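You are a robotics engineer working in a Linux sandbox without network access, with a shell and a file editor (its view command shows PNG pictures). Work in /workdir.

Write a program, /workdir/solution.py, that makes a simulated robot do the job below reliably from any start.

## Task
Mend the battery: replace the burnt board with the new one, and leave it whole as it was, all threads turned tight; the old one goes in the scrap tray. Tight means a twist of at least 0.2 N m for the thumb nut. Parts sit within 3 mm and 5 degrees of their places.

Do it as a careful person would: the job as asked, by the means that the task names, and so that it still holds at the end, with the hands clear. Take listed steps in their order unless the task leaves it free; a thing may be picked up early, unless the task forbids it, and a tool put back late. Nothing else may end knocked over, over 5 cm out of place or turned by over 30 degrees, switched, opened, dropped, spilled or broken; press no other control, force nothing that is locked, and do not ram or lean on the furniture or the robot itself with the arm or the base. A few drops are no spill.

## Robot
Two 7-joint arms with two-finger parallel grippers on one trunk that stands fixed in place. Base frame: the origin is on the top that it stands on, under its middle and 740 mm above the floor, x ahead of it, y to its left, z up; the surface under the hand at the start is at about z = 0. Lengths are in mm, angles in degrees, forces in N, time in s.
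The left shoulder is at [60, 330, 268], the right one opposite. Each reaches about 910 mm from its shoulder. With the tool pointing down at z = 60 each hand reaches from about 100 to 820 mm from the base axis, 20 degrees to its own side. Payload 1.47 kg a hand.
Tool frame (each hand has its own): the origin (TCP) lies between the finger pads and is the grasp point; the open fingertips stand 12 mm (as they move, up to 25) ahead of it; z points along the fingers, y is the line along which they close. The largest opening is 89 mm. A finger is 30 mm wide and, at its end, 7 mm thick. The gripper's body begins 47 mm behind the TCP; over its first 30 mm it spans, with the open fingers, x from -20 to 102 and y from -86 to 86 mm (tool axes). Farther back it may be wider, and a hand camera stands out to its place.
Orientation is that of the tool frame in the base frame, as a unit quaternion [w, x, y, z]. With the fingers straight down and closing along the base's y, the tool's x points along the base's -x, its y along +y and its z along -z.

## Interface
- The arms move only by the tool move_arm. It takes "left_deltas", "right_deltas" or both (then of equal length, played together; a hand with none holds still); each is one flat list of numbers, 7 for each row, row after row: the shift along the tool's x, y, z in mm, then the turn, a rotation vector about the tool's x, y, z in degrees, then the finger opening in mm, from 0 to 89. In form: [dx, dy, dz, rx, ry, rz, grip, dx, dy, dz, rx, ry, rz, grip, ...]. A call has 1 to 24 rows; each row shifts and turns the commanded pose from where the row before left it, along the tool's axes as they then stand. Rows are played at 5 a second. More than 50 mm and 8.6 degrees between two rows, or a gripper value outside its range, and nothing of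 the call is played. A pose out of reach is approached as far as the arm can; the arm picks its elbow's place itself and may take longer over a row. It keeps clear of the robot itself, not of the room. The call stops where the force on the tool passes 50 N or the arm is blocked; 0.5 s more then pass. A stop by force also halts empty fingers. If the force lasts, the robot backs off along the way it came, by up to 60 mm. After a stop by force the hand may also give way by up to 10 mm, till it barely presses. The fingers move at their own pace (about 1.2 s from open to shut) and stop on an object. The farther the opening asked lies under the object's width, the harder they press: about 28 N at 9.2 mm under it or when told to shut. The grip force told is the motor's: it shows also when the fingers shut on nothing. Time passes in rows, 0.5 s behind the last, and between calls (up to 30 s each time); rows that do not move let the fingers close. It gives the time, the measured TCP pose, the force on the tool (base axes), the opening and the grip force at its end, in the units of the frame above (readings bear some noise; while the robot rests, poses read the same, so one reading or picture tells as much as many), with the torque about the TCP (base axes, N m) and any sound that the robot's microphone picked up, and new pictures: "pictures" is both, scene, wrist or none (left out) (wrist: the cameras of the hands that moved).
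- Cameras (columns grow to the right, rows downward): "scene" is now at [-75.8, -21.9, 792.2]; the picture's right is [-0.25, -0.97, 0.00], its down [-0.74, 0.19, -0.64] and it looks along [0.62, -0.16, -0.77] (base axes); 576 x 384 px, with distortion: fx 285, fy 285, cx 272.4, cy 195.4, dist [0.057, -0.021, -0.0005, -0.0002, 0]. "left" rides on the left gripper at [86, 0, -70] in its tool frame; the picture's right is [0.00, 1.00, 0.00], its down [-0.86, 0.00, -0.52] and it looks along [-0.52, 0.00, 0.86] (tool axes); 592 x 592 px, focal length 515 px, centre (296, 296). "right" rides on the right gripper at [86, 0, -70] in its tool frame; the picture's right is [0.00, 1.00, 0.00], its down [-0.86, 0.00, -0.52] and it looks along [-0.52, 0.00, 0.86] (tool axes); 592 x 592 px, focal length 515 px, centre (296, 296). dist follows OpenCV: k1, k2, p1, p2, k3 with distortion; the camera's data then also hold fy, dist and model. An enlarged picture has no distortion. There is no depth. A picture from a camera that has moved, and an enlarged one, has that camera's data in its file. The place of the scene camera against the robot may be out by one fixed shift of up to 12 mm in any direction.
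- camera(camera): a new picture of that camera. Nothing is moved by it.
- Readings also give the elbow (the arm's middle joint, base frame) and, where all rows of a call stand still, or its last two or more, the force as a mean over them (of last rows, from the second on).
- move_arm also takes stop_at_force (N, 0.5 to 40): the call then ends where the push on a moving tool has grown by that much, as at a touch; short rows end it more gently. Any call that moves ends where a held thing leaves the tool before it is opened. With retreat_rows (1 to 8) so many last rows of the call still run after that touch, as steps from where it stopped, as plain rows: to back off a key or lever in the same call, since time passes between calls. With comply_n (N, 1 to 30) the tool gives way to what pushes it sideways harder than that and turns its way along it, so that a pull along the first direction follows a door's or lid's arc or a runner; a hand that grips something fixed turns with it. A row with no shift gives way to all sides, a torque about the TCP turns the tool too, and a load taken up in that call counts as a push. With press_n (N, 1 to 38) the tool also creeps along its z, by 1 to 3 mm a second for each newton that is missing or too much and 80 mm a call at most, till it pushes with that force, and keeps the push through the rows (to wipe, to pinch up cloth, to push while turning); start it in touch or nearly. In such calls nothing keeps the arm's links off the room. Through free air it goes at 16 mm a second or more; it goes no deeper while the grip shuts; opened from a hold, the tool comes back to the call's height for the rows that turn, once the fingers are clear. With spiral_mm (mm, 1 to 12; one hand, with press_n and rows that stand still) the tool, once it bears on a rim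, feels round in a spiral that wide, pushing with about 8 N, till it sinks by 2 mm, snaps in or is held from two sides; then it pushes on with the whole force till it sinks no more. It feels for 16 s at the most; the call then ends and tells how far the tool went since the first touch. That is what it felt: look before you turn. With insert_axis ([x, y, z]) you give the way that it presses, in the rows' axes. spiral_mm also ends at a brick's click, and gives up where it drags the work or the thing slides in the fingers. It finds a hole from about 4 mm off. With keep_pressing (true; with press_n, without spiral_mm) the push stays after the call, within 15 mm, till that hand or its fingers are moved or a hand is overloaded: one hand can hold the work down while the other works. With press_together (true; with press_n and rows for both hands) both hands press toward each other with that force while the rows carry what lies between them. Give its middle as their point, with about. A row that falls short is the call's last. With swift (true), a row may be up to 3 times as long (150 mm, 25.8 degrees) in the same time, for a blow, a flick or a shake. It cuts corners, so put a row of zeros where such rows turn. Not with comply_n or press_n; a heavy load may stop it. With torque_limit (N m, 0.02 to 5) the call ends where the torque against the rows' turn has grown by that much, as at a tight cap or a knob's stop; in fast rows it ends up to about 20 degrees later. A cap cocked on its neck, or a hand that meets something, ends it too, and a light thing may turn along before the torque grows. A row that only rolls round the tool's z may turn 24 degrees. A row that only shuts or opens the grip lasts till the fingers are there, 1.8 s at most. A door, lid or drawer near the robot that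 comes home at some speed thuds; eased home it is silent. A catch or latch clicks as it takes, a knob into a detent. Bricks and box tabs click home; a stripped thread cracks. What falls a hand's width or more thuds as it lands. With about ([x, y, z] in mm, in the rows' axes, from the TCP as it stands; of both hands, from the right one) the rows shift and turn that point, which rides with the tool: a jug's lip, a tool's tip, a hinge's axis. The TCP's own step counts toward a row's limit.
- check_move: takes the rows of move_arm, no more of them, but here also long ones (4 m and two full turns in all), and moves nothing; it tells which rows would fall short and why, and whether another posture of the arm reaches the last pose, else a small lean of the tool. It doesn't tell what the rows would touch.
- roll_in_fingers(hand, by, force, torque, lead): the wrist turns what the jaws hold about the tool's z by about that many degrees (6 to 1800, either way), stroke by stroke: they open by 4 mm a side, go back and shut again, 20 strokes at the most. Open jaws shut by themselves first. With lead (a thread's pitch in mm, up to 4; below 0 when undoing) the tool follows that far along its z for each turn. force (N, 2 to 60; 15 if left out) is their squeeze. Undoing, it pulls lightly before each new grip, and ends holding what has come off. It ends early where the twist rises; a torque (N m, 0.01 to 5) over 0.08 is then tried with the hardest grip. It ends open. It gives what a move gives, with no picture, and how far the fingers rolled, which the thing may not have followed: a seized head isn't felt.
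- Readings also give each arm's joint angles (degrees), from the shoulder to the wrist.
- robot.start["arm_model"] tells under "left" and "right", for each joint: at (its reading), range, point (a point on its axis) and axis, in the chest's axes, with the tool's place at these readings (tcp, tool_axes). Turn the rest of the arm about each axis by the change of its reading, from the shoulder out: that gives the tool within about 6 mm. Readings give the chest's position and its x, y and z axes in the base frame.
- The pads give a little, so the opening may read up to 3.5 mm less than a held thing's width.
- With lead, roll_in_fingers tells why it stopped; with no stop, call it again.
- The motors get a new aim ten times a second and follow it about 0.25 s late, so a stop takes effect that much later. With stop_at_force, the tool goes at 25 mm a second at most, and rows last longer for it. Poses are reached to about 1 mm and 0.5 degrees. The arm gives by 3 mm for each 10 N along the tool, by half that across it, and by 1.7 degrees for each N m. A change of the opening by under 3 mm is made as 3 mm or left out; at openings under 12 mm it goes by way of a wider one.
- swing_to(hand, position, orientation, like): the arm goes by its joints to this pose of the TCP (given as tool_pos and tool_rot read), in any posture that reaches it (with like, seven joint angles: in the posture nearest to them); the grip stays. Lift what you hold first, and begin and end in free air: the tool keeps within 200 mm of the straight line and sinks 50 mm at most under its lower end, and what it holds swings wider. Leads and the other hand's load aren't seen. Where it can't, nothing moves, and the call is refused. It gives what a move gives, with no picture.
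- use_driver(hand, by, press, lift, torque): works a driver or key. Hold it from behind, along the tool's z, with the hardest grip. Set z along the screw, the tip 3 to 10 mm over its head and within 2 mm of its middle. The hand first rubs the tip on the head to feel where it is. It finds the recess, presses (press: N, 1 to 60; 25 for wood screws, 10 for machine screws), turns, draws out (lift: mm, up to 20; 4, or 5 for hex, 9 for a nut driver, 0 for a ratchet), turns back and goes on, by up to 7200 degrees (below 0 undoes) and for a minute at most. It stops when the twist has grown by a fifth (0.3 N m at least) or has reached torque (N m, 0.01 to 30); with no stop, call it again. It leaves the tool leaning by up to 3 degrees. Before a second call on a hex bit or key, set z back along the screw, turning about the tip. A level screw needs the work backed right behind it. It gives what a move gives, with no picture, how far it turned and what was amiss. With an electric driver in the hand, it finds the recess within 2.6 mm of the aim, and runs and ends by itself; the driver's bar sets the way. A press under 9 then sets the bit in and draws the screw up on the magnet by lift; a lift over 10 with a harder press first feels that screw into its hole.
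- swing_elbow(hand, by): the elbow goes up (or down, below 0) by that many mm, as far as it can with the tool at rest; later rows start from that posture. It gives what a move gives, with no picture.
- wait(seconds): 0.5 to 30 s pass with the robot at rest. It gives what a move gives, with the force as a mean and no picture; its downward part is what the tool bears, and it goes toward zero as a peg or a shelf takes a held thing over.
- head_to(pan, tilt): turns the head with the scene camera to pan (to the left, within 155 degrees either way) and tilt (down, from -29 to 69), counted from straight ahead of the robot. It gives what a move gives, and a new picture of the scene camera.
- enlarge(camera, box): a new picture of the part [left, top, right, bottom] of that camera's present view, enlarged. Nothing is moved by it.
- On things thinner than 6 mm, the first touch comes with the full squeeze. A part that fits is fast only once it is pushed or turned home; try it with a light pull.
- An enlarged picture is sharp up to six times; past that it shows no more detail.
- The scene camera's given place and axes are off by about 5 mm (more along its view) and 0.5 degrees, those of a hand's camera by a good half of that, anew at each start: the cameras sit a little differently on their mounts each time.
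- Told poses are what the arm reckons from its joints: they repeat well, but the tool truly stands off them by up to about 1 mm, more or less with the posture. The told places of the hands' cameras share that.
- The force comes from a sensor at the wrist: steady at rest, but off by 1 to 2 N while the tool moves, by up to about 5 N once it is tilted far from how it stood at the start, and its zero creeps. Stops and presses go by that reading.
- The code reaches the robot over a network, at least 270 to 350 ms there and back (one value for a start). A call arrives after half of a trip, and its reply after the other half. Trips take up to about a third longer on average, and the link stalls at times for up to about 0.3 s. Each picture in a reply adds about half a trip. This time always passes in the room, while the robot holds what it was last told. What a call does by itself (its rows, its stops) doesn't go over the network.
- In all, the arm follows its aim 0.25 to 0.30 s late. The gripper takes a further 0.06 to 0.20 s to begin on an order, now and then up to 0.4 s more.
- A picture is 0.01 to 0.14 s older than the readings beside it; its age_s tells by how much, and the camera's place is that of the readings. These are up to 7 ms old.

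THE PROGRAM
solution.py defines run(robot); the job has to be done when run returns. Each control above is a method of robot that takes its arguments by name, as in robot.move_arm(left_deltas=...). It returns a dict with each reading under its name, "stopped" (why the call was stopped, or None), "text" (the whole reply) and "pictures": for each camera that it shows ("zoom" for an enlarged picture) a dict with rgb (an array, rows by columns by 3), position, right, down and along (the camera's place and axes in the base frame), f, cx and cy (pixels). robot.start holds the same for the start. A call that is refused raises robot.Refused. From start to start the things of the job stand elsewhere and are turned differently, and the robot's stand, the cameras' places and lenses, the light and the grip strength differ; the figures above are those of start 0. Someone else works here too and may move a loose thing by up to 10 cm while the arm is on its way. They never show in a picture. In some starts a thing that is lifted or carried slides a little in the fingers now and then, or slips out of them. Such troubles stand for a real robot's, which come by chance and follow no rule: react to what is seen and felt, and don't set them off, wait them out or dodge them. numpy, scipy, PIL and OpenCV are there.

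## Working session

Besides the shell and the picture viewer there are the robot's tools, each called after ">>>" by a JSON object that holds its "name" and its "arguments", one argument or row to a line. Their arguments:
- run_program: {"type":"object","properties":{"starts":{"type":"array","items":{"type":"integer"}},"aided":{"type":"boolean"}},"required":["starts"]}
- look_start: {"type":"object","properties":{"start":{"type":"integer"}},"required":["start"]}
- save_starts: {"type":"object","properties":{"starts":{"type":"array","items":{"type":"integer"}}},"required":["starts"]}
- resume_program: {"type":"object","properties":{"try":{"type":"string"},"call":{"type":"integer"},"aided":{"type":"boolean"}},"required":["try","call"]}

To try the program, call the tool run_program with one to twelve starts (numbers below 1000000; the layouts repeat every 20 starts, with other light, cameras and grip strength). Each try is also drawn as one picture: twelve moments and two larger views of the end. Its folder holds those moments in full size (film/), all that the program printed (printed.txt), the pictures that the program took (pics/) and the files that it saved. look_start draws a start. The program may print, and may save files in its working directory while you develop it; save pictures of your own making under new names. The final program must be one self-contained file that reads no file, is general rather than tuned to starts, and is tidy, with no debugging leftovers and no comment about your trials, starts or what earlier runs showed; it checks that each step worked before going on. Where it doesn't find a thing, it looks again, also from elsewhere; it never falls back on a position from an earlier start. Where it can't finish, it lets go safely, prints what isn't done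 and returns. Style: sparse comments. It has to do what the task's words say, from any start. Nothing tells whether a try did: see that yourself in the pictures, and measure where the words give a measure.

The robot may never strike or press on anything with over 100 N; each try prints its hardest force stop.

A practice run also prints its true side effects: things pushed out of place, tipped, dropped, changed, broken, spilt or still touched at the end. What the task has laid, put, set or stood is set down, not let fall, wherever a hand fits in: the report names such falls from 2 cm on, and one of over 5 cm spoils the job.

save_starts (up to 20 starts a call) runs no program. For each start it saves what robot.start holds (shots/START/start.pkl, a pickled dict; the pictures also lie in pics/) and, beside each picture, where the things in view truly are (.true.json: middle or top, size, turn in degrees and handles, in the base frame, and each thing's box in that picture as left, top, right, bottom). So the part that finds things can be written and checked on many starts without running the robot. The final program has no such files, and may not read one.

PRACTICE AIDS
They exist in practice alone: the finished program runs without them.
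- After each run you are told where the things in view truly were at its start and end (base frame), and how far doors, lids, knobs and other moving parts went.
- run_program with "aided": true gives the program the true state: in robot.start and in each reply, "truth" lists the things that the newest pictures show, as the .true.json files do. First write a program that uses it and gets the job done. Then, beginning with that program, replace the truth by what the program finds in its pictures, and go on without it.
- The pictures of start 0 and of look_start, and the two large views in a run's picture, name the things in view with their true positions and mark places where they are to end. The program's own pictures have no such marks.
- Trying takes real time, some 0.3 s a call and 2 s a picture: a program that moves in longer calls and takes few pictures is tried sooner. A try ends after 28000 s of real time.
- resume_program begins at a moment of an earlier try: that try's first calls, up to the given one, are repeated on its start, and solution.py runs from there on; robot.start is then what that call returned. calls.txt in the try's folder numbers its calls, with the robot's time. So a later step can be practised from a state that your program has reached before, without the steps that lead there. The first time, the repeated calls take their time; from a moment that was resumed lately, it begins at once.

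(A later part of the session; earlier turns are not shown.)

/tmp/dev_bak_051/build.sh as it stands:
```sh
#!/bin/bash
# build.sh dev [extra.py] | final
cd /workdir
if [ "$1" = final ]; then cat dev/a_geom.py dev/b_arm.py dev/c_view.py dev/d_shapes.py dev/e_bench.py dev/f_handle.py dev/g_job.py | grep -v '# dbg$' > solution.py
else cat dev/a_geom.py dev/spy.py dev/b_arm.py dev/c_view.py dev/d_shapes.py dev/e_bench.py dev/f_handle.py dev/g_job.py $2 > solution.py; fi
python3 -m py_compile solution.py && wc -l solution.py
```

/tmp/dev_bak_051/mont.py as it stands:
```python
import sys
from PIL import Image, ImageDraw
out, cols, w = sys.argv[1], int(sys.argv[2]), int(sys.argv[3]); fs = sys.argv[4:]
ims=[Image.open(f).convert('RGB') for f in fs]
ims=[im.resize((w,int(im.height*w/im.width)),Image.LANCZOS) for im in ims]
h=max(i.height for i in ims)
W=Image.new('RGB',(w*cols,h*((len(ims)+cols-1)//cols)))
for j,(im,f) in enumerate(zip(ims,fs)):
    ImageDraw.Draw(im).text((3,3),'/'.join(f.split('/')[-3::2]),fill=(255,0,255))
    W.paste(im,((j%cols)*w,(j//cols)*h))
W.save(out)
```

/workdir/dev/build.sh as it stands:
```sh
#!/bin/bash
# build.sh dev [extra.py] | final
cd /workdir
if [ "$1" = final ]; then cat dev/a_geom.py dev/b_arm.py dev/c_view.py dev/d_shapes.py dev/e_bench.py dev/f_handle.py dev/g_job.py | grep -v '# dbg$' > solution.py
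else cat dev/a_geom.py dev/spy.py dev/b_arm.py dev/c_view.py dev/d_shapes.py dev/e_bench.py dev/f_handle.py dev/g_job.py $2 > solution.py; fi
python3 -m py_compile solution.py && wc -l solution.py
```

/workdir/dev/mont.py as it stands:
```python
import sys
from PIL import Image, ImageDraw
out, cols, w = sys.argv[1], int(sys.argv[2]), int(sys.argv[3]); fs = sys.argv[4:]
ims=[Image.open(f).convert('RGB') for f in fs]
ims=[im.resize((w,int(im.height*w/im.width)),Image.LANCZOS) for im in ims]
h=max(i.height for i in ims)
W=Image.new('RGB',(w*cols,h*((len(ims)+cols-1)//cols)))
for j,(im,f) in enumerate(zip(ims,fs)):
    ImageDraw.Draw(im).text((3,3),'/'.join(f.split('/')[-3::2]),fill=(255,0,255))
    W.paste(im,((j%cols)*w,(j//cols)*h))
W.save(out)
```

```bash
cd /workdir && dev/build.sh final && awk 'length>120' solution.py | wc -l && grep -n -i -E "log\(|spy|truth|show\(|traceback|open\(" solution.py; python3 -m pyflakes solution.py 2>&1 | head; cp solution.py tmp/final_v3.py; mkdir -p /tmp/dev_bak_057 && cp dev/*.py /tmp/dev_bak_057/; cat dev/odd.sh; cat dev/nutset.py
```

```text
1776 solution.py
0
python3.13: No module named pyflakes
#!/bin/bash
# odd.sh run-prefix... : only the unusual lines
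for r in "$@"; do for d in /workdir/runs/$r*; do echo "=== $(basename $d) $(tail -1 $d/calls.txt)"; /workdir/dev/brief.sh $(basename $d)/ 2>/dev/null | awk '
/ check [LR] /{c++; next}
/ way /{next}
/ seen /{ for(i=1;i<=NF;i++) if ($i ~ /^[01]\.[0-9][0-9]$/) { if ($i < 0.8 || $NF != 0) print; break }; next}
/ pack \(/{ if ($NF < 0.7 && $NF > 0) print; next}
/ in hand /{ n=split($0,a,"]"); split(a[3],b," "); if (b[1] < 0.8 || b[2] > 1) print; next}
/ put .*height/{ if ($NF > 1.5 || $NF < -1.5) print; next}
/ nut \[/{ if ($NF > 79 || $0 !~ /\[0\. 0\. 0\.\]/) print; next}
/ spot /{ for(i=1;i<=NF;i++) if ($i ~ /^-?[01]\.[0-9][0-9]$/) { if ($i < 0.65) print; break }; next}
/ == | back | twists| loose | strokes 10| seated| calibrated/{next}
{print} END{print "failed checks:", c+0}' | cut -c1-200; done; done
"""offline: every picture in which a nut was sighted, with truth; scores Handler.sightings on them"""
import sys,os,re,glob,json,pickle,time
os.chdir('/workdir')
src=''.join(open(f'dev/{f}.py').read() for f in 'a_geom b_arm c_view d_shapes e_bench f_handle g_job'.split())
VERB=os.environ.get('V')
def log(*a):
    if VERB: print(*a)
exec(compile(src,'sol','exec'))
def show(T): return "(%.1f %.1f %.1f|%.1f %.1f)" % (*T[:3, 3], yaw_of(T), tilt_of(T))
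np.set_printoptions(precision=2,suppress=True,linewidth=200)
CAM=pose((86,0,-70)); CAM[:3,:3]=Rotation.from_matrix(np.array([[0,1,0],[-.8565,0,-.516],[-.516,0,.8565]]).T).as_matrix()
nums=lambda s:[float(x) for x in re.findall(r'-?\d+\.?\d*(?:e-?\d+)?',s)]
class FakeArm:
    def __init__(s): s.mount=np.eye(4); s.gap=89; s.tool=np.eye(4)
def cases(run):
    pics=[p[:-4] for p in sorted(glob.glob(run+'/pics/*.png'))][3:]
    mounts={}; packs={}; nuts=[]; k=-1; out=[]; cur=None
    for l in open(run+'/log.txt'):
        if l.startswith('#'):
            cur=None
            if "'pictures'" in l or ' head_ ' in l:
                k+=1; g=re.search(r'gap([\d.]+)',l)
                cur=dict(pic=pics[k],gap=float(g[1]) if g else 89,call=l.split()[0])
        elif l.startswith('   calibrated'):
            n=nums(l); s=l.split()[1]; mounts[s]=pose(n[6:9],n[9:12]); packs[s]=flat(n[0],n[1],0,n[3])
        elif l.startswith('      T'):
            for m in re.findall(r'\(thumbn,([^)]*)\)',l): nuts.append(nums(m))
        elif l.startswith('   seen thumb') and cur and 'scene' not in cur['pic'] and 'False' not in l:
            n=nums(l); s=cur['pic'].split('_')[-1]
            if s not in mounts: continue
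            near=[t for t in nuts if np.hypot(t[0]-n[1],t[1]-n[2])<45]
            if not near: continue
            out.append(dict(cur,mount=mounts[s],pack=packs[s],truth=near[-1],old=n)); cur=None
    return out
def view_of(c):
    d=json.load(open(c['pic']+'.json')); d['rgb']=cv2.imread(c['pic']+'.png')[...,::-1]
    a=FakeArm(); a.gap=c['gap']; a.mount=c['mount']; v=View(d,a); v.tool=v.told@inv(CAM); return v
def score(c):
    h=Handler.__new__(Handler); h.bench=b=Bench([]); b.pack.pose=c['pack']; b.hatch.pose=c['pack']@flat(BAY_X,0,PACK_TOP,0)
    for t in (b.old,b.new): t.pose=c['pack']@flat(BAY_X,0,50,0)
    b.tray.pose=flat(-900,0,0,0); t=c['truth']; nut=b.nuts[int(apply(inv(c['pack']),t[:3])[0]>30)]
    lie=0 if t[4]<45 else 1 if t[4]>135 else 2; z=t[2]-(12.7 if lie==2 else 7.5)
    nut.pose=flat(t[0]+8,t[1]-6,z,0); v=view_of(c); t0=time.time()
    if not v.in_sight(np.array([t[:3]]),25)[0]: return None
    found=h.sightings(nut,v,45,b.levels(nut) if z>30 else [0.0])
    if not found: return (lie,-1,0,99,99,0,'%s %s none'%(c['pic'],t))
    q,T,L=max(found,key=itemgetter(0)); i=[l is L for l in nut.lies].index(True)
    other=max([f[0] for f in found if f[2] is not nut.lies[lie]],default=0); own=max([f[0] for f in found if f[2] is nut.lies[lie]],default=0)
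    mid=apply(T,(2.2,0,12.7) if i==2 else (0,0,7.5)); e=norm(mid[:2]-t[:2]); dz=T[2,3]-z
    dy=wrap(yaw_of(T)-t[3]-90) if i==2 else 0
    return (lie,i,q,e,dz,own-other,'%-38s %s true %d got %d q %.2f margin %.2f err %.1f dz %.1f dyaw %.0f  %.1fs'%(c['pic'][5:],t,lie,i,q,own-other,e,dz,dy,time.time()-t0))
if __name__=='__main__':
    from multiprocessing import Pool
    runs=[r for p in sys.argv[1:] for r in sorted(glob.glob('runs/'+p+'*')) if os.path.isdir(r+'/pics') and os.listdir(r+'/pics')]
    cs=[c for r in runs for c in cases(r)]
    with Pool(os.cpu_count()) as p: res=[r for r in p.map(score,cs) if r]
    for lie in range(3):
        rs=[r for r in res if r[0]==lie]; bad=[r for r in rs if r[1]!=lie or r[2]<0.7 or r[3]>3 or abs(r[4])>3 or r[5]<0.08]
        print('lie',lie,'n',len(rs),'wrong',sum(r[1]!=lie for r in rs),'odd',len(bad),'median q %.2f margin %.2f'%(np.median([r[2] for r in rs]),np.median([r[5] for r in rs])))
        for r in (rs if os.environ.get('ALL')==str(lie) else bad[:14]): print('  ',r[-1])
```

>>> {"name": "run_program", "arguments": {
  "starts": [600,601,602,603,604,605,606,607,608,609,610,611]
}}

```text
start 600: the program ran to its end; ended at 742 s after 365 calls; force stops 0; side effects: none; picture: runs/058_start600/film.png
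truly, at the start (base frame, mm): new board middle [386.0, -210.0, 8.0], turned 16.0 degrees; service hatch middle [570.0, -40.0, 79.0], turned 0.0 degrees; thumb nut middle [500.0, -40.0, 79.0], turned 0.0 degrees; thumb nut middle [640.0, -40.0, 79.0], turned 0.0 degrees; scrap top [873.0, -109.0, 4.0], turned 27.0 degrees; scooter pack middle [540.0, -40.0, 44.0], turned 0.0 degrees; leaflet middle [661.0, 206.0, 133.0], turned -16.0 degrees
truly, at the end (base frame, mm): service hatch middle [571.0, -39.0, 78.0], turned 0.0 degrees; thumb nut middle [500.0, -39.0, 79.0], turned 7.0 degrees; thumb nut middle [640.0, -39.0, 79.0], turned -73.0 degrees; burnt board middle [874.0, -108.0, 12.0], turned 26.0 degrees; scrap top [873.0, -109.0, 4.0], turned 27.0 degrees; scooter pack middle [540.0, -39.0, 44.0], turned 0.0 degrees; leaflet middle [661.0, 206.0, 133.0], turned -16.0 degrees; scrap tray middle [873.0, -109.0, 15.0], turned 27.0 degrees
The new board is in, the pack is closed with both nuts tight, and the burnt board is in the tray.

start 601: the program ran to its end; ended at 779 s after 372 calls; force stops 0; side effects: none; picture: runs/058_start601/film.png
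truly, at the start (base frame, mm): new board middle [249.0, 224.0, 8.0], turned -23.0 degrees; service hatch middle [160.0, -20.0, 79.0], turned -90.0 degrees; thumb nut middle [160.0, 50.0, 79.0], turned -90.0 degrees; thumb nut middle [160.0, -90.0, 79.0], turned -90.0 degrees; scrap top [226.0, -312.0, 4.0], turned -69.0 degrees; leaflet middle [458.0, 0.0, 133.0], turned -83.0 degrees; scooter pack middle [160.0, 10.0, 44.0], turned -90.0 degrees; scrap tray middle [226.0, -312.0, 15.0], turned -69.0 degrees
truly, at the end (base frame, mm): service hatch middle [161.0, -20.0, 78.0], turned -90.0 degrees; thumb nut middle [160.0, 50.0, 79.0], turned -69.0 degrees; thumb nut middle [160.0, -90.0, 79.0], turned -77.0 degrees; burnt board middle [225.0, -310.0, 12.0], turned -68.0 degrees; scrap top [226.0, -312.0, 4.0], turned -69.0 degrees; scooter pack middle [160.0, 10.0, 44.0], turned -90.0 degrees; leaflet middle [458.0, 0.0, 133.0], turned -83.0 degrees; scrap tray middle [226.0, -312.0, 15.0], turned -69.0 degrees
The new board is in, the pack is closed with both nuts tight, and the burnt board is in the tray.

start 602: the program ran to its end; ended at 761 s after 375 calls; force stops 0; side effects: none; picture: runs/058_start602/film.png
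truly, at the start (base frame, mm): new board middle [170.0, 247.0, 8.0], turned 87.0 degrees; service hatch middle [260.0, -70.0, 79.0], turned -90.0 degrees; thumb nut middle [260.0, 0.0, 79.0], turned -90.0 degrees; thumb nut middle [260.0, -140.0, 79.0], turned -90.0 degrees; scrap top [327.0, -346.0, 4.0], turned -123.0 degrees; leaflet middle [555.0, -210.0, 133.0], turned -84.0 degrees; scrap tray middle [327.0, -346.0, 15.0], turned -123.0 degrees; scooter pack middle [260.0, -40.0, 44.0], turned -90.0 degrees
truly, at the end (base frame, mm): new board middle [170.0, 247.0, 8.0], turned 87.0 degrees; service hatch middle [359.0, 240.0, 11.0], turned 0.0 degrees; thumb nut middle [399.0, 59.0, 8.0], turned -141.0 degrees; thumb nut middle [380.0, 140.0, 8.0], turned 135.0 degrees; burnt board middle [338.0, -327.0, 12.0], turned 58.0 degrees; scrap top [314.0, -332.0, 4.0], turned -126.0 degrees; scrap tray middle [314.0, -332.0, 15.0], turned -126.0 degrees; leaflet middle [555.0, -210.0, 133.0], turned -84.0 degrees; scooter pack middle [260.0, -40.0, 44.0], turned -90.0 degrees
Stopped: the burnt board doesn't stay in the fingers or doesn't go to its place. Not done: put the burnt board in the scrap tray; fit the new board; fit the hatch; screw a thumb nut on tight; screw a thumb nut on tight; check the closed pack.

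start 603: the program ran to its end; ended at 837 s after 415 calls; force stops 0; side effects: none; picture: runs/058_start603/film.png
truly, at the start (base frame, mm): new board middle [197.0, 228.0, 8.0], turned 42.0 degrees; service hatch middle [260.0, -70.0, 79.0], turned -90.0 degrees; thumb nut middle [260.0, 0.0, 79.0], turned -90.0 degrees; thumb nut middle [260.0, -140.0, 79.0], turned -90.0 degrees; scooter pack middle [260.0, -40.0, 44.0], turned -90.0 degrees; scrap tray middle [223.0, -388.0, 15.0], turned -104.0 degrees; leaflet middle [554.0, -131.0, 133.0], turned -102.0 degrees
truly, at the end (base frame, mm): service hatch middle [260.0, -69.0, 78.0], turned -90.0 degrees; thumb nut middle [260.0, 0.0, 79.0], turned -64.0 degrees; thumb nut middle [260.0, -140.0, 79.0], turned 134.0 degrees; burnt board middle [222.0, -391.0, 12.0], turned -104.0 degrees; scrap top [223.0, -388.0, 4.0], turned -104.0 degrees; scooter pack middle [260.0, -40.0, 44.0], turned -90.0 degrees; leaflet middle [554.0, -131.0, 133.0], turned -102.0 degrees; scrap tray middle [223.0, -388.0, 15.0], turned -104.0 degrees
The new board is in, the pack is closed with both nuts tight, and the burnt board is in the tray.

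start 604: the program ran to its end; ended at 852 s after 450 calls; force stops 0; side effects: none; picture: runs/058_start604/film.png
truly, at the start (base frame, mm): new board middle [43.0, 207.0, 8.0], turned -151.0 degrees; service hatch middle [260.0, -20.0, 79.0], turned -90.0 degrees; thumb nut middle [260.0, 50.0, 79.0], turned -90.0 degrees; thumb nut middle [260.0, -90.0, 79.0], turned -90.0 degrees; scrap top [268.0, -262.0, 4.0], turned -79.0 degrees; leaflet middle [565.0, -12.0, 133.0], turned -78.0 degrees; scooter pack middle [260.0, 10.0, 44.0], turned -90.0 degrees; scrap tray middle [268.0, -262.0, 15.0], turned -79.0 degrees
truly, at the end (base frame, mm): new board middle [260.0, -20.0, 58.0], turned -90.0 degrees; service hatch middle [261.0, -19.0, 78.0], turned -90.0 degrees; thumb nut middle [260.0, 50.0, 79.0], turned -38.0 degrees; thumb nut middle [260.0, -90.0, 79.0], turned -69.0 degrees; burnt board middle [268.0, -260.0, 12.0], turned -79.0 degrees; scrap top [268.0, -262.0, 4.0], turned -79.0 degrees; scooter pack middle [260.0, 10.0, 44.0], turned -90.0 degrees; leaflet middle [565.0, -12.0, 133.0], turned -78.0 degrees; scrap tray middle [268.0, -262.0, 15.0], turned -79.0 degrees
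The new board is in, the pack is closed with both nuts tight, and the burnt board is in the tray.

start 605: the program ran to its end; ended at 743 s after 357 calls; force stops 0; side effects: none; picture: runs/058_start605/film.png
truly, at the start (base frame, mm): new board middle [282.0, -103.0, 8.0], turned 54.0 degrees; service hatch middle [570.0, -40.0, 79.0], turned 0.0 degrees; thumb nut middle [500.0, -40.0, 79.0], turned 0.0 degrees; thumb nut middle [640.0, -40.0, 79.0], turned 0.0 degrees; scrap top [875.0, -126.0, 4.0], turned -29.0 degrees; scooter pack middle [540.0, -40.0, 44.0], turned 0.0 degrees; leaflet middle [679.0, 201.0, 133.0], turned 17.0 degrees
truly, at the end (base frame, mm): new board middle [570.0, -41.0, 58.0], turned 0.0 degrees; service hatch middle [570.0, -40.0, 78.0], turned 0.0 degrees; thumb nut middle [500.0, -40.0, 79.0], turned 22.0 degrees; thumb nut middle [640.0, -40.0, 79.0], turned 25.0 degrees; burnt board middle [863.0, -118.0, 12.0], turned -9.0 degrees; scrap top [875.0, -126.0, 4.0], turned -29.0 degrees; scooter pack middle [540.0, -40.0, 44.0], turned 0.0 degrees; leaflet middle [679.0, 201.0, 133.0], turned 17.0 degrees; scrap tray middle [875.0, -126.0, 15.0], turned -29.0 degrees
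The new board is in, the pack is closed with both nuts tight, and the burnt board is in the tray.

start 606: the program ran to its end; ended at 710 s after 347 calls; force stops 0; side effects: none; picture: runs/058_start606/film.png
truly, at the start (base frame, mm): new board middle [835.0, 110.0, 8.0], turned 108.0 degrees; service hatch middle [530.0, 40.0, 79.0], turned 180.0 degrees; thumb nut middle [600.0, 40.0, 79.0], turned 180.0 degrees; thumb nut middle [460.0, 40.0, 79.0], turned 180.0 degrees; scrap top [250.0, 99.0, 4.0], turned -146.0 degrees; leaflet middle [604.0, -224.0, 133.0], turned -160.0 degrees; scrap tray middle [250.0, 99.0, 15.0], turned -146.0 degrees; scooter pack middle [560.0, 40.0, 44.0], turned 180.0 degrees
truly, at the end (base frame, mm): service hatch middle [530.0, 41.0, 78.0], turned 180.0 degrees; thumb nut middle [599.0, 40.0, 79.0], turned -162.0 degrees; thumb nut middle [459.0, 40.0, 79.0], turned -161.0 degrees; burnt board middle [251.0, 100.0, 12.0], turned 34.0 degrees; scrap top [250.0, 99.0, 4.0], turned -146.0 degrees; scooter pack middle [559.0, 40.0, 44.0], turned 180.0 degrees; leaflet middle [604.0, -224.0, 133.0], turned -160.0 degrees; scrap tray middle [250.0, 99.0, 15.0], turned -146.0 degrees
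The new board is in, the pack is closed with both nuts tight, and the burnt board is in the tray.

start 607: the program ran to its end; ended at 1000 s after 539 calls; force stops 0; side effects: none; picture: runs/058_start607/film.png
truly, at the start (base frame, mm): new board middle [197.0, 135.0, 8.0], turned 133.0 degrees; service hatch middle [260.0, -120.0, 79.0], turned -90.0 degrees; thumb nut middle [260.0, -50.0, 79.0], turned -90.0 degrees; thumb nut middle [260.0, -190.0, 79.0], turned -90.0 degrees; leaflet middle [509.0, -139.0, 133.0], turned -82.0 degrees; scooter pack middle [260.0, -90.0, 44.0], turned -90.0 degrees; scrap tray middle [214.0, -356.0, 15.0], turned -96.0 degrees
truly, at the end (base frame, mm): service hatch middle [259.0, -121.0, 78.0], turned -90.0 degrees; thumb nut middle [260.0, -51.0, 79.0], turned -52.0 degrees; thumb nut middle [260.0, -191.0, 79.0], turned -65.0 degrees; burnt board middle [214.0, -355.0, 12.0], turned -96.0 degrees; scrap top [214.0, -356.0, 4.0], turned -96.0 degrees; scooter pack middle [260.0, -91.0, 44.0], turned -90.0 degrees; leaflet middle [509.0, -139.0, 133.0], turned -82.0 degrees; scrap tray middle [214.0, -356.0, 15.0], turned -96.0 degrees
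The new board is in, the pack is closed with both nuts tight, and the burnt board is in the tray.

start 608: the program ran to its end; ended at 787 s after 374 calls; force stops 0; side effects: none; picture: runs/058_start608/film.png
truly, at the start (base frame, mm): new board middle [276.0, 194.0, 8.0], turned -26.0 degrees; service hatch middle [260.0, -70.0, 79.0], turned -90.0 degrees; thumb nut middle [260.0, 0.0, 79.0], turned -90.0 degrees; thumb nut middle [260.0, -140.0, 79.0], turned -90.0 degrees; scrap top [252.0, -303.0, 4.0], turned -108.0 degrees; leaflet middle [518.0, -229.0, 133.0], turned -79.0 degrees; scooter pack middle [260.0, -40.0, 44.0], turned -90.0 degrees; scrap tray middle [252.0, -303.0, 15.0], turned -108.0 degrees
truly, at the end (base frame, mm): service hatch middle [261.0, -70.0, 78.0], turned -90.0 degrees; thumb nut middle [260.0, -1.0, 79.0], turned -70.0 degrees; thumb nut middle [260.0, -141.0, 79.0], turned -77.0 degrees; burnt board middle [252.0, -304.0, 12.0], turned -109.0 degrees; scrap top [252.0, -303.0, 4.0], turned -108.0 degrees; scooter pack middle [260.0, -41.0, 44.0], turned -90.0 degrees; scrap tray middle [252.0, -303.0, 15.0], turned -108.0 degrees; leaflet middle [518.0, -229.0, 133.0], turned -79.0 degrees
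The new board is in, the pack is closed with both nuts tight, and the burnt board is in the tray.

start 609: the program ran to its end; ended at 789 s after 407 calls; force stops 0; side effects: none; picture: runs/058_start609/film.png
truly, at the start (base frame, mm): new board middle [242.0, -164.0, 8.0], turned -152.0 degrees; service hatch middle [570.0, -40.0, 79.0], turned 0.0 degrees; thumb nut middle [500.0, -40.0, 79.0], turned 0.0 degrees; thumb nut middle [640.0, -40.0, 79.0], turned 0.0 degrees; scrap top [806.0, -163.0, 4.0], turned 32.0 degrees; scooter pack middle [540.0, -40.0, 44.0], turned 0.0 degrees
truly, at the end (base frame, mm): service hatch middle [569.0, -40.0, 78.0], turned 0.0 degrees; thumb nut middle [499.0, -40.0, 79.0], turned 11.0 degrees; thumb nut middle [639.0, -40.0, 79.0], turned 26.0 degrees; burnt board middle [806.0, -163.0, 12.0], turned 32.0 degrees; scrap top [806.0, -163.0, 4.0], turned 32.0 degrees; scooter pack middle [539.0, -40.0, 44.0], turned 0.0 degrees; leaflet middle [742.0, 205.0, 133.0], turned 1.0 degrees; scrap tray middle [806.0, -163.0, 15.0], turned 32.0 degrees
The new board is in, the pack is closed with both nuts tight, and the burnt board is in the tray.

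start 610: the program ran to its end; ended at 753 s after 371 calls; force stops 0; side effects: none; picture: runs/058_start610/film.png
truly, at the start (base frame, mm): new board middle [271.0, -40.0, 8.0], turned -142.0 degrees; service hatch middle [570.0, -40.0, 79.0], turned 0.0 degrees; thumb nut middle [500.0, -40.0, 79.0], turned 0.0 degrees; thumb nut middle [640.0, -40.0, 79.0], turned 0.0 degrees; scrap top [872.0, -102.0, 4.0], turned -4.0 degrees; leaflet middle [563.0, 204.0, 133.0], turned 14.0 degrees; scooter pack middle [540.0, -40.0, 44.0], turned 0.0 degrees
truly, at the end (base frame, mm): new board middle [570.0, -40.0, 58.0], turned 0.0 degrees; service hatch middle [570.0, -40.0, 78.0], turned 0.0 degrees; thumb nut middle [500.0, -40.0, 79.0], turned 14.0 degrees; thumb nut middle [640.0, -40.0, 79.0], turned 25.0 degrees; burnt board middle [873.0, -103.0, 12.0], turned -4.0 degrees; scrap top [872.0, -102.0, 4.0], turned -4.0 degrees; scooter pack middle [540.0, -40.0, 44.0], turned 0.0 degrees; leaflet middle [563.0, 204.0, 133.0], turned 14.0 degrees; scrap tray middle [872.0, -102.0, 15.0], turned -4.0 degrees
The new board is in, the pack is closed with both nuts tight, and the burnt board is in the tray.

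start 611: the program ran to its end; ended at 915 s after 501 calls; force stops 0; side effects: none; picture: runs/058_start611/film.png
truly, at the start (base frame, mm): service hatch middle [260.0, 230.0, 79.0], turned -90.0 degrees; thumb nut middle [260.0, 300.0, 79.0], turned -90.0 degrees; thumb nut middle [260.0, 160.0, 79.0], turned -90.0 degrees; scrap top [164.0, -11.0, 4.0], turned -116.0 degrees; leaflet middle [512.0, 282.0, 133.0], turned -92.0 degrees; scooter pack middle [260.0, 260.0, 44.0], turned -90.0 degrees
truly, at the end (base frame, mm): service hatch middle [260.0, 230.0, 78.0], turned -90.0 degrees; thumb nut middle [259.0, 300.0, 79.0], turned 45.0 degrees; thumb nut middle [259.0, 160.0, 79.0], turned 77.0 degrees; burnt board middle [164.0, -11.0, 12.0], turned 64.0 degrees; scrap top [164.0, -11.0, 4.0], turned -116.0 degrees; scooter pack middle [259.0, 260.0, 44.0], turned -90.0 degrees; leaflet middle [512.0, 282.0, 133.0], turned -92.0 degrees; scrap tray middle [164.0, -11.0, 15.0], turned -116.0 degrees
The new board is in, the pack is closed with both nuts tight, and the burnt board is in the tray.
```

View /workdir/runs/058_start602/film.png

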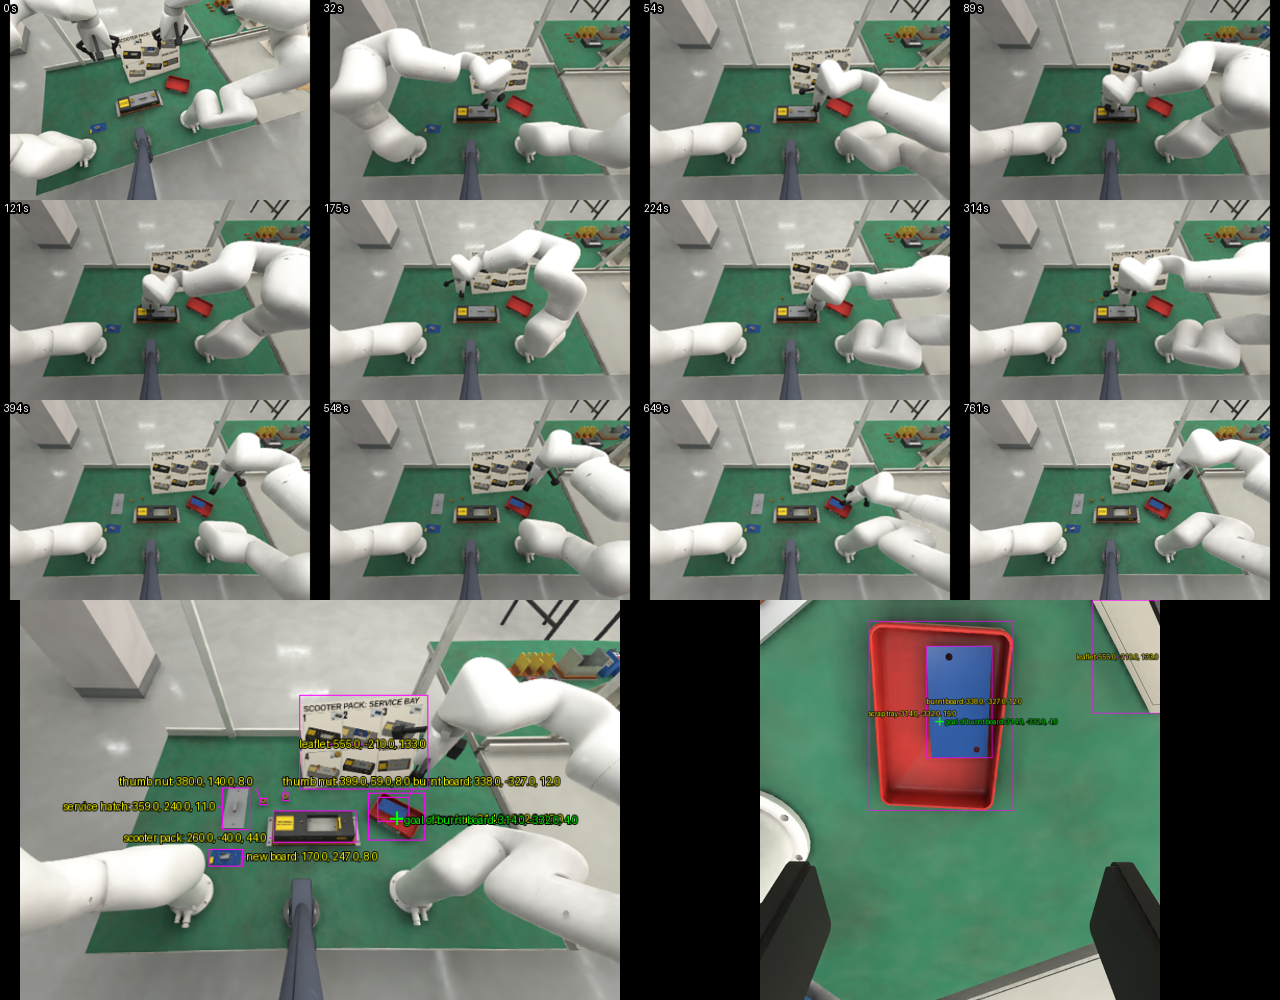

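```bash
cd /workdir && ls runs/058_start602 runs/058_start602/pics | tr '\n' ' ' | cut -c1-3000; echo; wc -l runs/058_start602/calls.txt; sed -n '150,260p' runs/058_start602/calls.txt | cut -c1-140
```

```text
runs/058_start602: calls.txt film film.png pics printed.txt solution.py  runs/058_start602/pics: 000_left.json 000_left.png 000_right.json 000_right.png 000_scene.json 000_scene.png 001_scene.json 001_scene.png 008_left.json 008_left.png 012_left.json 012_left.png 015_left.json 015_left.png 019_left.json 019_left.png 023_left.json 023_left.png 032_right.json 032_right.png 035_right.json 035_right.png 039_right.json 039_right.png 043_right.json 043_right.png 047_right.json 047_right.png 053_right.json 053_right.png 099_right.json 099_right.png 106_right.json 106_right.png 112_right.json 112_right.png 149_right.json 149_right.png 159_right.json 159_right.png 163_right.json 163_right.png 177_right.json 177_right.png 180_right.json 180_right.png 192_right.json 192_right.png 200_right.json 200_right.png 203_right.json 203_right.png 222_right.json 222_right.png 227_right.json 227_right.png 239_right.json 239_right.png 243_right.json 243_right.png 253_right.json 253_right.png 257_right.json 257_right.png 271_right.json 271_right.png 275_right.json 275_right.png 287_right.json 287_right.png 292_right.json 292_right.png 303_right.json 303_right.png 308_right.json 308_right.png 319_right.json 319_right.png 323_right.json 323_right.png 335_right.json 335_right.png 340_right.json 340_right.png 353_right.json 353_right.png 358_right.json 358_right.png 364_right.json 364_right.png 378_right.json 378_right.png 383_right.json 383_right.png 396_right.json 396_right.png 410_right.json 410_right.png 423_right.json 423_right.png 

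375 runs/058_start602/calls.txt
150 327.5 s move_arm
151 329.2 s move_arm
152 331.1 s move_arm
153 332.4 s move_arm
154 332.7 s check_move
155 337.2 s move_arm
156 338.3 s move_arm
157 340.1 s move_arm
158 341.4 s move_arm
159 345.0 s move_arm
160 346.5 s move_arm
161 348.0 s move_arm
162 349.7 s move_arm
163 350.7 s move_arm
164 352.7 s check_move
165 357.2 s move_arm
166 358.3 s move_arm
167 359.0 s check_move
168 360.3 s move_arm
169 361.6 s move_arm
170 362.9 s move_arm
171 364.2 s move_arm
172 367.1 s move_arm
173 368.5 s move_arm
174 370.4 s move_arm
175 371.6 s move_arm
176 372.0 s check_move
177 377.6 s move_arm
178 380.1 s move_arm
179 380.4 s check_move
180 381.2 s move_arm
181 382.5 s move_arm
182 382.8 s check_move
183 384.9 s move_arm
184 386.0 s move_arm
185 394.3 s check_move
186 400.0 s move_arm
187 401.5 s move_arm
188 402.6 s move_arm
189 403.2 s check_move
190 404.5 s move_arm
191 405.8 s move_arm
192 408.3 s move_arm
193 409.3 s move_arm
194 410.8 s move_arm
195 412.3 s move_arm
196 414.0 s swing_elbow
197 414.3 s check_move
198 416.2 s move_arm
199 417.2 s move_arm
200 425.5 s check_move
201 431.2 s move_arm
202 432.7 s move_arm
203 433.8 s move_arm
204 434.4 s check_move
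205 435.7 s move_arm
206 438.1 s move_arm
207 439.2 s move_arm
208 440.7 s move_arm
209 442.1 s move_arm
210 442.5 s check_move
211 444.3 s move_arm
212 445.4 s move_arm
213 453.9 s check_move
214 459.5 s move_arm
215 461.6 s move_arm
216 462.7 s move_arm
217 463.3 s check_move
218 464.6 s move_arm
219 465.9 s move_arm
220 467.2 s move_arm
221 468.4 s move_arm
222 469.9 s move_arm
223 471.0 s move_arm
224 472.6 s move_arm
225 474.0 s move_arm
226 475.8 s swing_elbow
227 476.1 s check_move
228 479.8 s move_arm
229 480.8 s move_arm
230 488.4 s check_move
231 491.6 s move_arm
232 492.7 s move_arm
233 493.4 s check_move
234 494.7 s move_arm
235 495.9 s move_arm
236 497.2 s move_arm
237 498.5 s move_arm
238 500.7 s move_arm
239 501.8 s move_arm
240 503.3 s move_arm
241 504.8 s move_arm
242 505.1 s check_move
243 507.0 s move_arm
244 508.1 s move_arm
245 516.3 s check_move
246 522.0 s move_arm
247 523.6 s move_arm
248 524.7 s move_arm
249 525.3 s check_move
250 526.6 s move_arm
251 527.9 s move_arm
252 530.2 s move_arm
253 531.3 s move_arm
254 532.8 s move_arm
255 534.1 s move_arm
256 536.0 s swing_elbow
257 536.3 s check_move
258 538.2 s move_arm
259 539.3 s move_arm
260 548.1 s check_move
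```

```bash
cd /workdir && P=runs/058_start602/pics && python3 dev/mont.py tmp/m.png 4 320 $P/177_right.png $P/180_right.png $P/192_right.png $P/200_right.png $P/203_right.png $P/222_right.png $P/227_right.png $P/239_right.png; cat runs/058_start602/printed.txt; cat dev/spy.py dev/x_drop.py
```

```text
Stopped: the burnt board doesn't stay in the fingers or doesn't go to its place. Not done: put the burnt board in the scrap tray; fit the new board; fit the hatch; screw a thumb nut on tight; screw a thumb nut on tight; check the closed pack.


_log = open("log.txt", "w")
np.set_printoptions(precision=2, suppress=True, linewidth=250)
def log(*a): _log.write(" ".join(str(x) for x in a) + "\n"); _log.flush()
import traceback
def show(T): return "(%.1f %.1f %.1f|%.1f %.1f)" % (*T[:3, 3], yaw_of(T), tilt_of(T))
class Spy:
    def __init__(s, robot):
        s._r = robot; s.start = robot.start; s.Refused = robot.Refused; s.n = 0; s.truth = robot.start.get("truth", []); s.last = None
    def __getattr__(s, name):
        def call(**k):
            s.n += 1
            try: r = getattr(s._r, name)(**k)
            except s.Refused as e: log("#%d %s REFUSED %s" % (s.n, name, str(e)[:200])); raise
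            s.truth = r.get("truth", s.truth)
            side = "left" if ("left_deltas" in k or k.get("hand") == "left" or k.get("camera") == "left") else "right"
            opts = {a: b for a, b in k.items() if "deltas" not in a and a != "hand"}
            extra = " / ".join(l for l in r["text"].split("\n") if not l.startswith(("left_", "right_", "chest", "head pan", "clock", "left joints", "right joints", "stops so far")))
            extra = extra.replace("; the commanded pose now lies on the row's line, as far along as the tool got", "").replace("the force on the tool changed by as much as was asked", "TOUCH")
            t = ""
            if side + "_tool_pos" in r and name != "camera":
                w, x, y, z = r[side + "_tool_rot"]; R = Rotation.from_quat([x, y, z, w]).as_matrix()
                d = k.get(side + "_deltas", [])
                t = "t%.0f n%d g%s p%s yaw%.1f tilt%.1f q%s F%s Mz%.2f gap%.1f/%.0f" % (r["clock"], len(d) // 7, d[-1] if d else "", r[side + "_tool_pos"], np.degrees(np.arctan2(R[1, 0], R[0, 0])), tilt_of(R), [int(v) for v in r[side + "_joint angles"]], r[side + "_force"], r[side + "_moment"][2], r[side + "_finger_gap"], r[side + "_grip_force"])
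            if name == "check_move": log("#%d check %s %s" % (s.n, side[0].upper(), "ok" if "fall short" not in r["text"] else extra[:330])); return r
            log("#%d %s %s %s %s %s" % (s.n, name[:5], side[0].upper(), opts or "", t.replace(", ", ","), extra[:260]))
            cur = {str((x["name"][:7], x["centre"], x["yaw"], x["tilt"])).replace(" ", "").replace(".0", "").replace("'", "") for x in s.truth if "centre" in x}
            if s.last is not None and cur - s.last: log("      T", *sorted(cur - s.last))
            s.last = cur if s.last is None else cur | {c for c in s.last if c[:8] not in {d[:8] for d in cur}}
            return r
        return call


class Dropper(Spy):
    """test only: opens the fingers in mid-carry, so that the recovery is exercised"""
    job = None
    def move_arm(s, **k):
        call = Spy.__getattr__(s, "move_arm")
        side = "left" if "left_deltas" in k else "right"
        arm = s.job and s.job.arms[side == "right"]
        rows = np.reshape(k[side + "_deltas"], (-1, 7))
        free = arm and arm.held and len(k) == 1 and norm(rows[:, :3]).sum() > 30 and arm.tool[2, 3] > 45
        if free and s.drops.get(arm.held.name, 0) < 2 and s.rng.random() < (0.4 if len(rows) > 5 else 0.08):
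            s.drops[arm.held.name] = s.drops.get(arm.held.name, 0) + 1
            i, g = s.rng.integers(len(rows)), rows[0, 6]
            rows = np.vstack([rows, np.zeros((4, 7))])[:i + 5]
            rows[i:, 6] = min(89, arm.gap + 7); rows[i + 3:, :6] = 0; rows[-1, 6] = g
            rows = np.vstack([rows, rows[-1:]])
            for part in np.array_split(rows, 1 + len(rows) // 25):
                r = call(**{side + "_deltas": part.ravel().tolist()})
                if r["stopped"]: return r
            log("   DROPPED", arm.held.name, r[side + "_tool_pos"], [(x["centre"], x["tilt"]) for x in s.truth if x["name"][:5] == arm.held.name[:5] or x["name"][-5:] == arm.held.name[-5:] == "hatch"])
            return dict(r, stopped="the held thing left the tool; the commanded pose is now the measured one")
        return call(**k)


def run(robot):
    robot = Dropper(robot)
    robot.rng, robot.drops = np.random.default_rng(int(abs(robot.start["left_tool_pos"][0] * 1000 + robot.start["pictures"]["scene"]["position"][0] * 10)) + SEED), {}
    job = robot.job = Job(robot)
    steps = job.steps()
    for done, (name, step) in enumerate(steps):
        log("==", name)
        try:
            step()
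        except Exception as trouble:
            log(traceback.format_exc())
            print(f"Stopped: {trouble} ({name})")
            break
    else:
        print("done", robot.drops)
    robot.job = None
    job.withdraw()
SEED = 1
```

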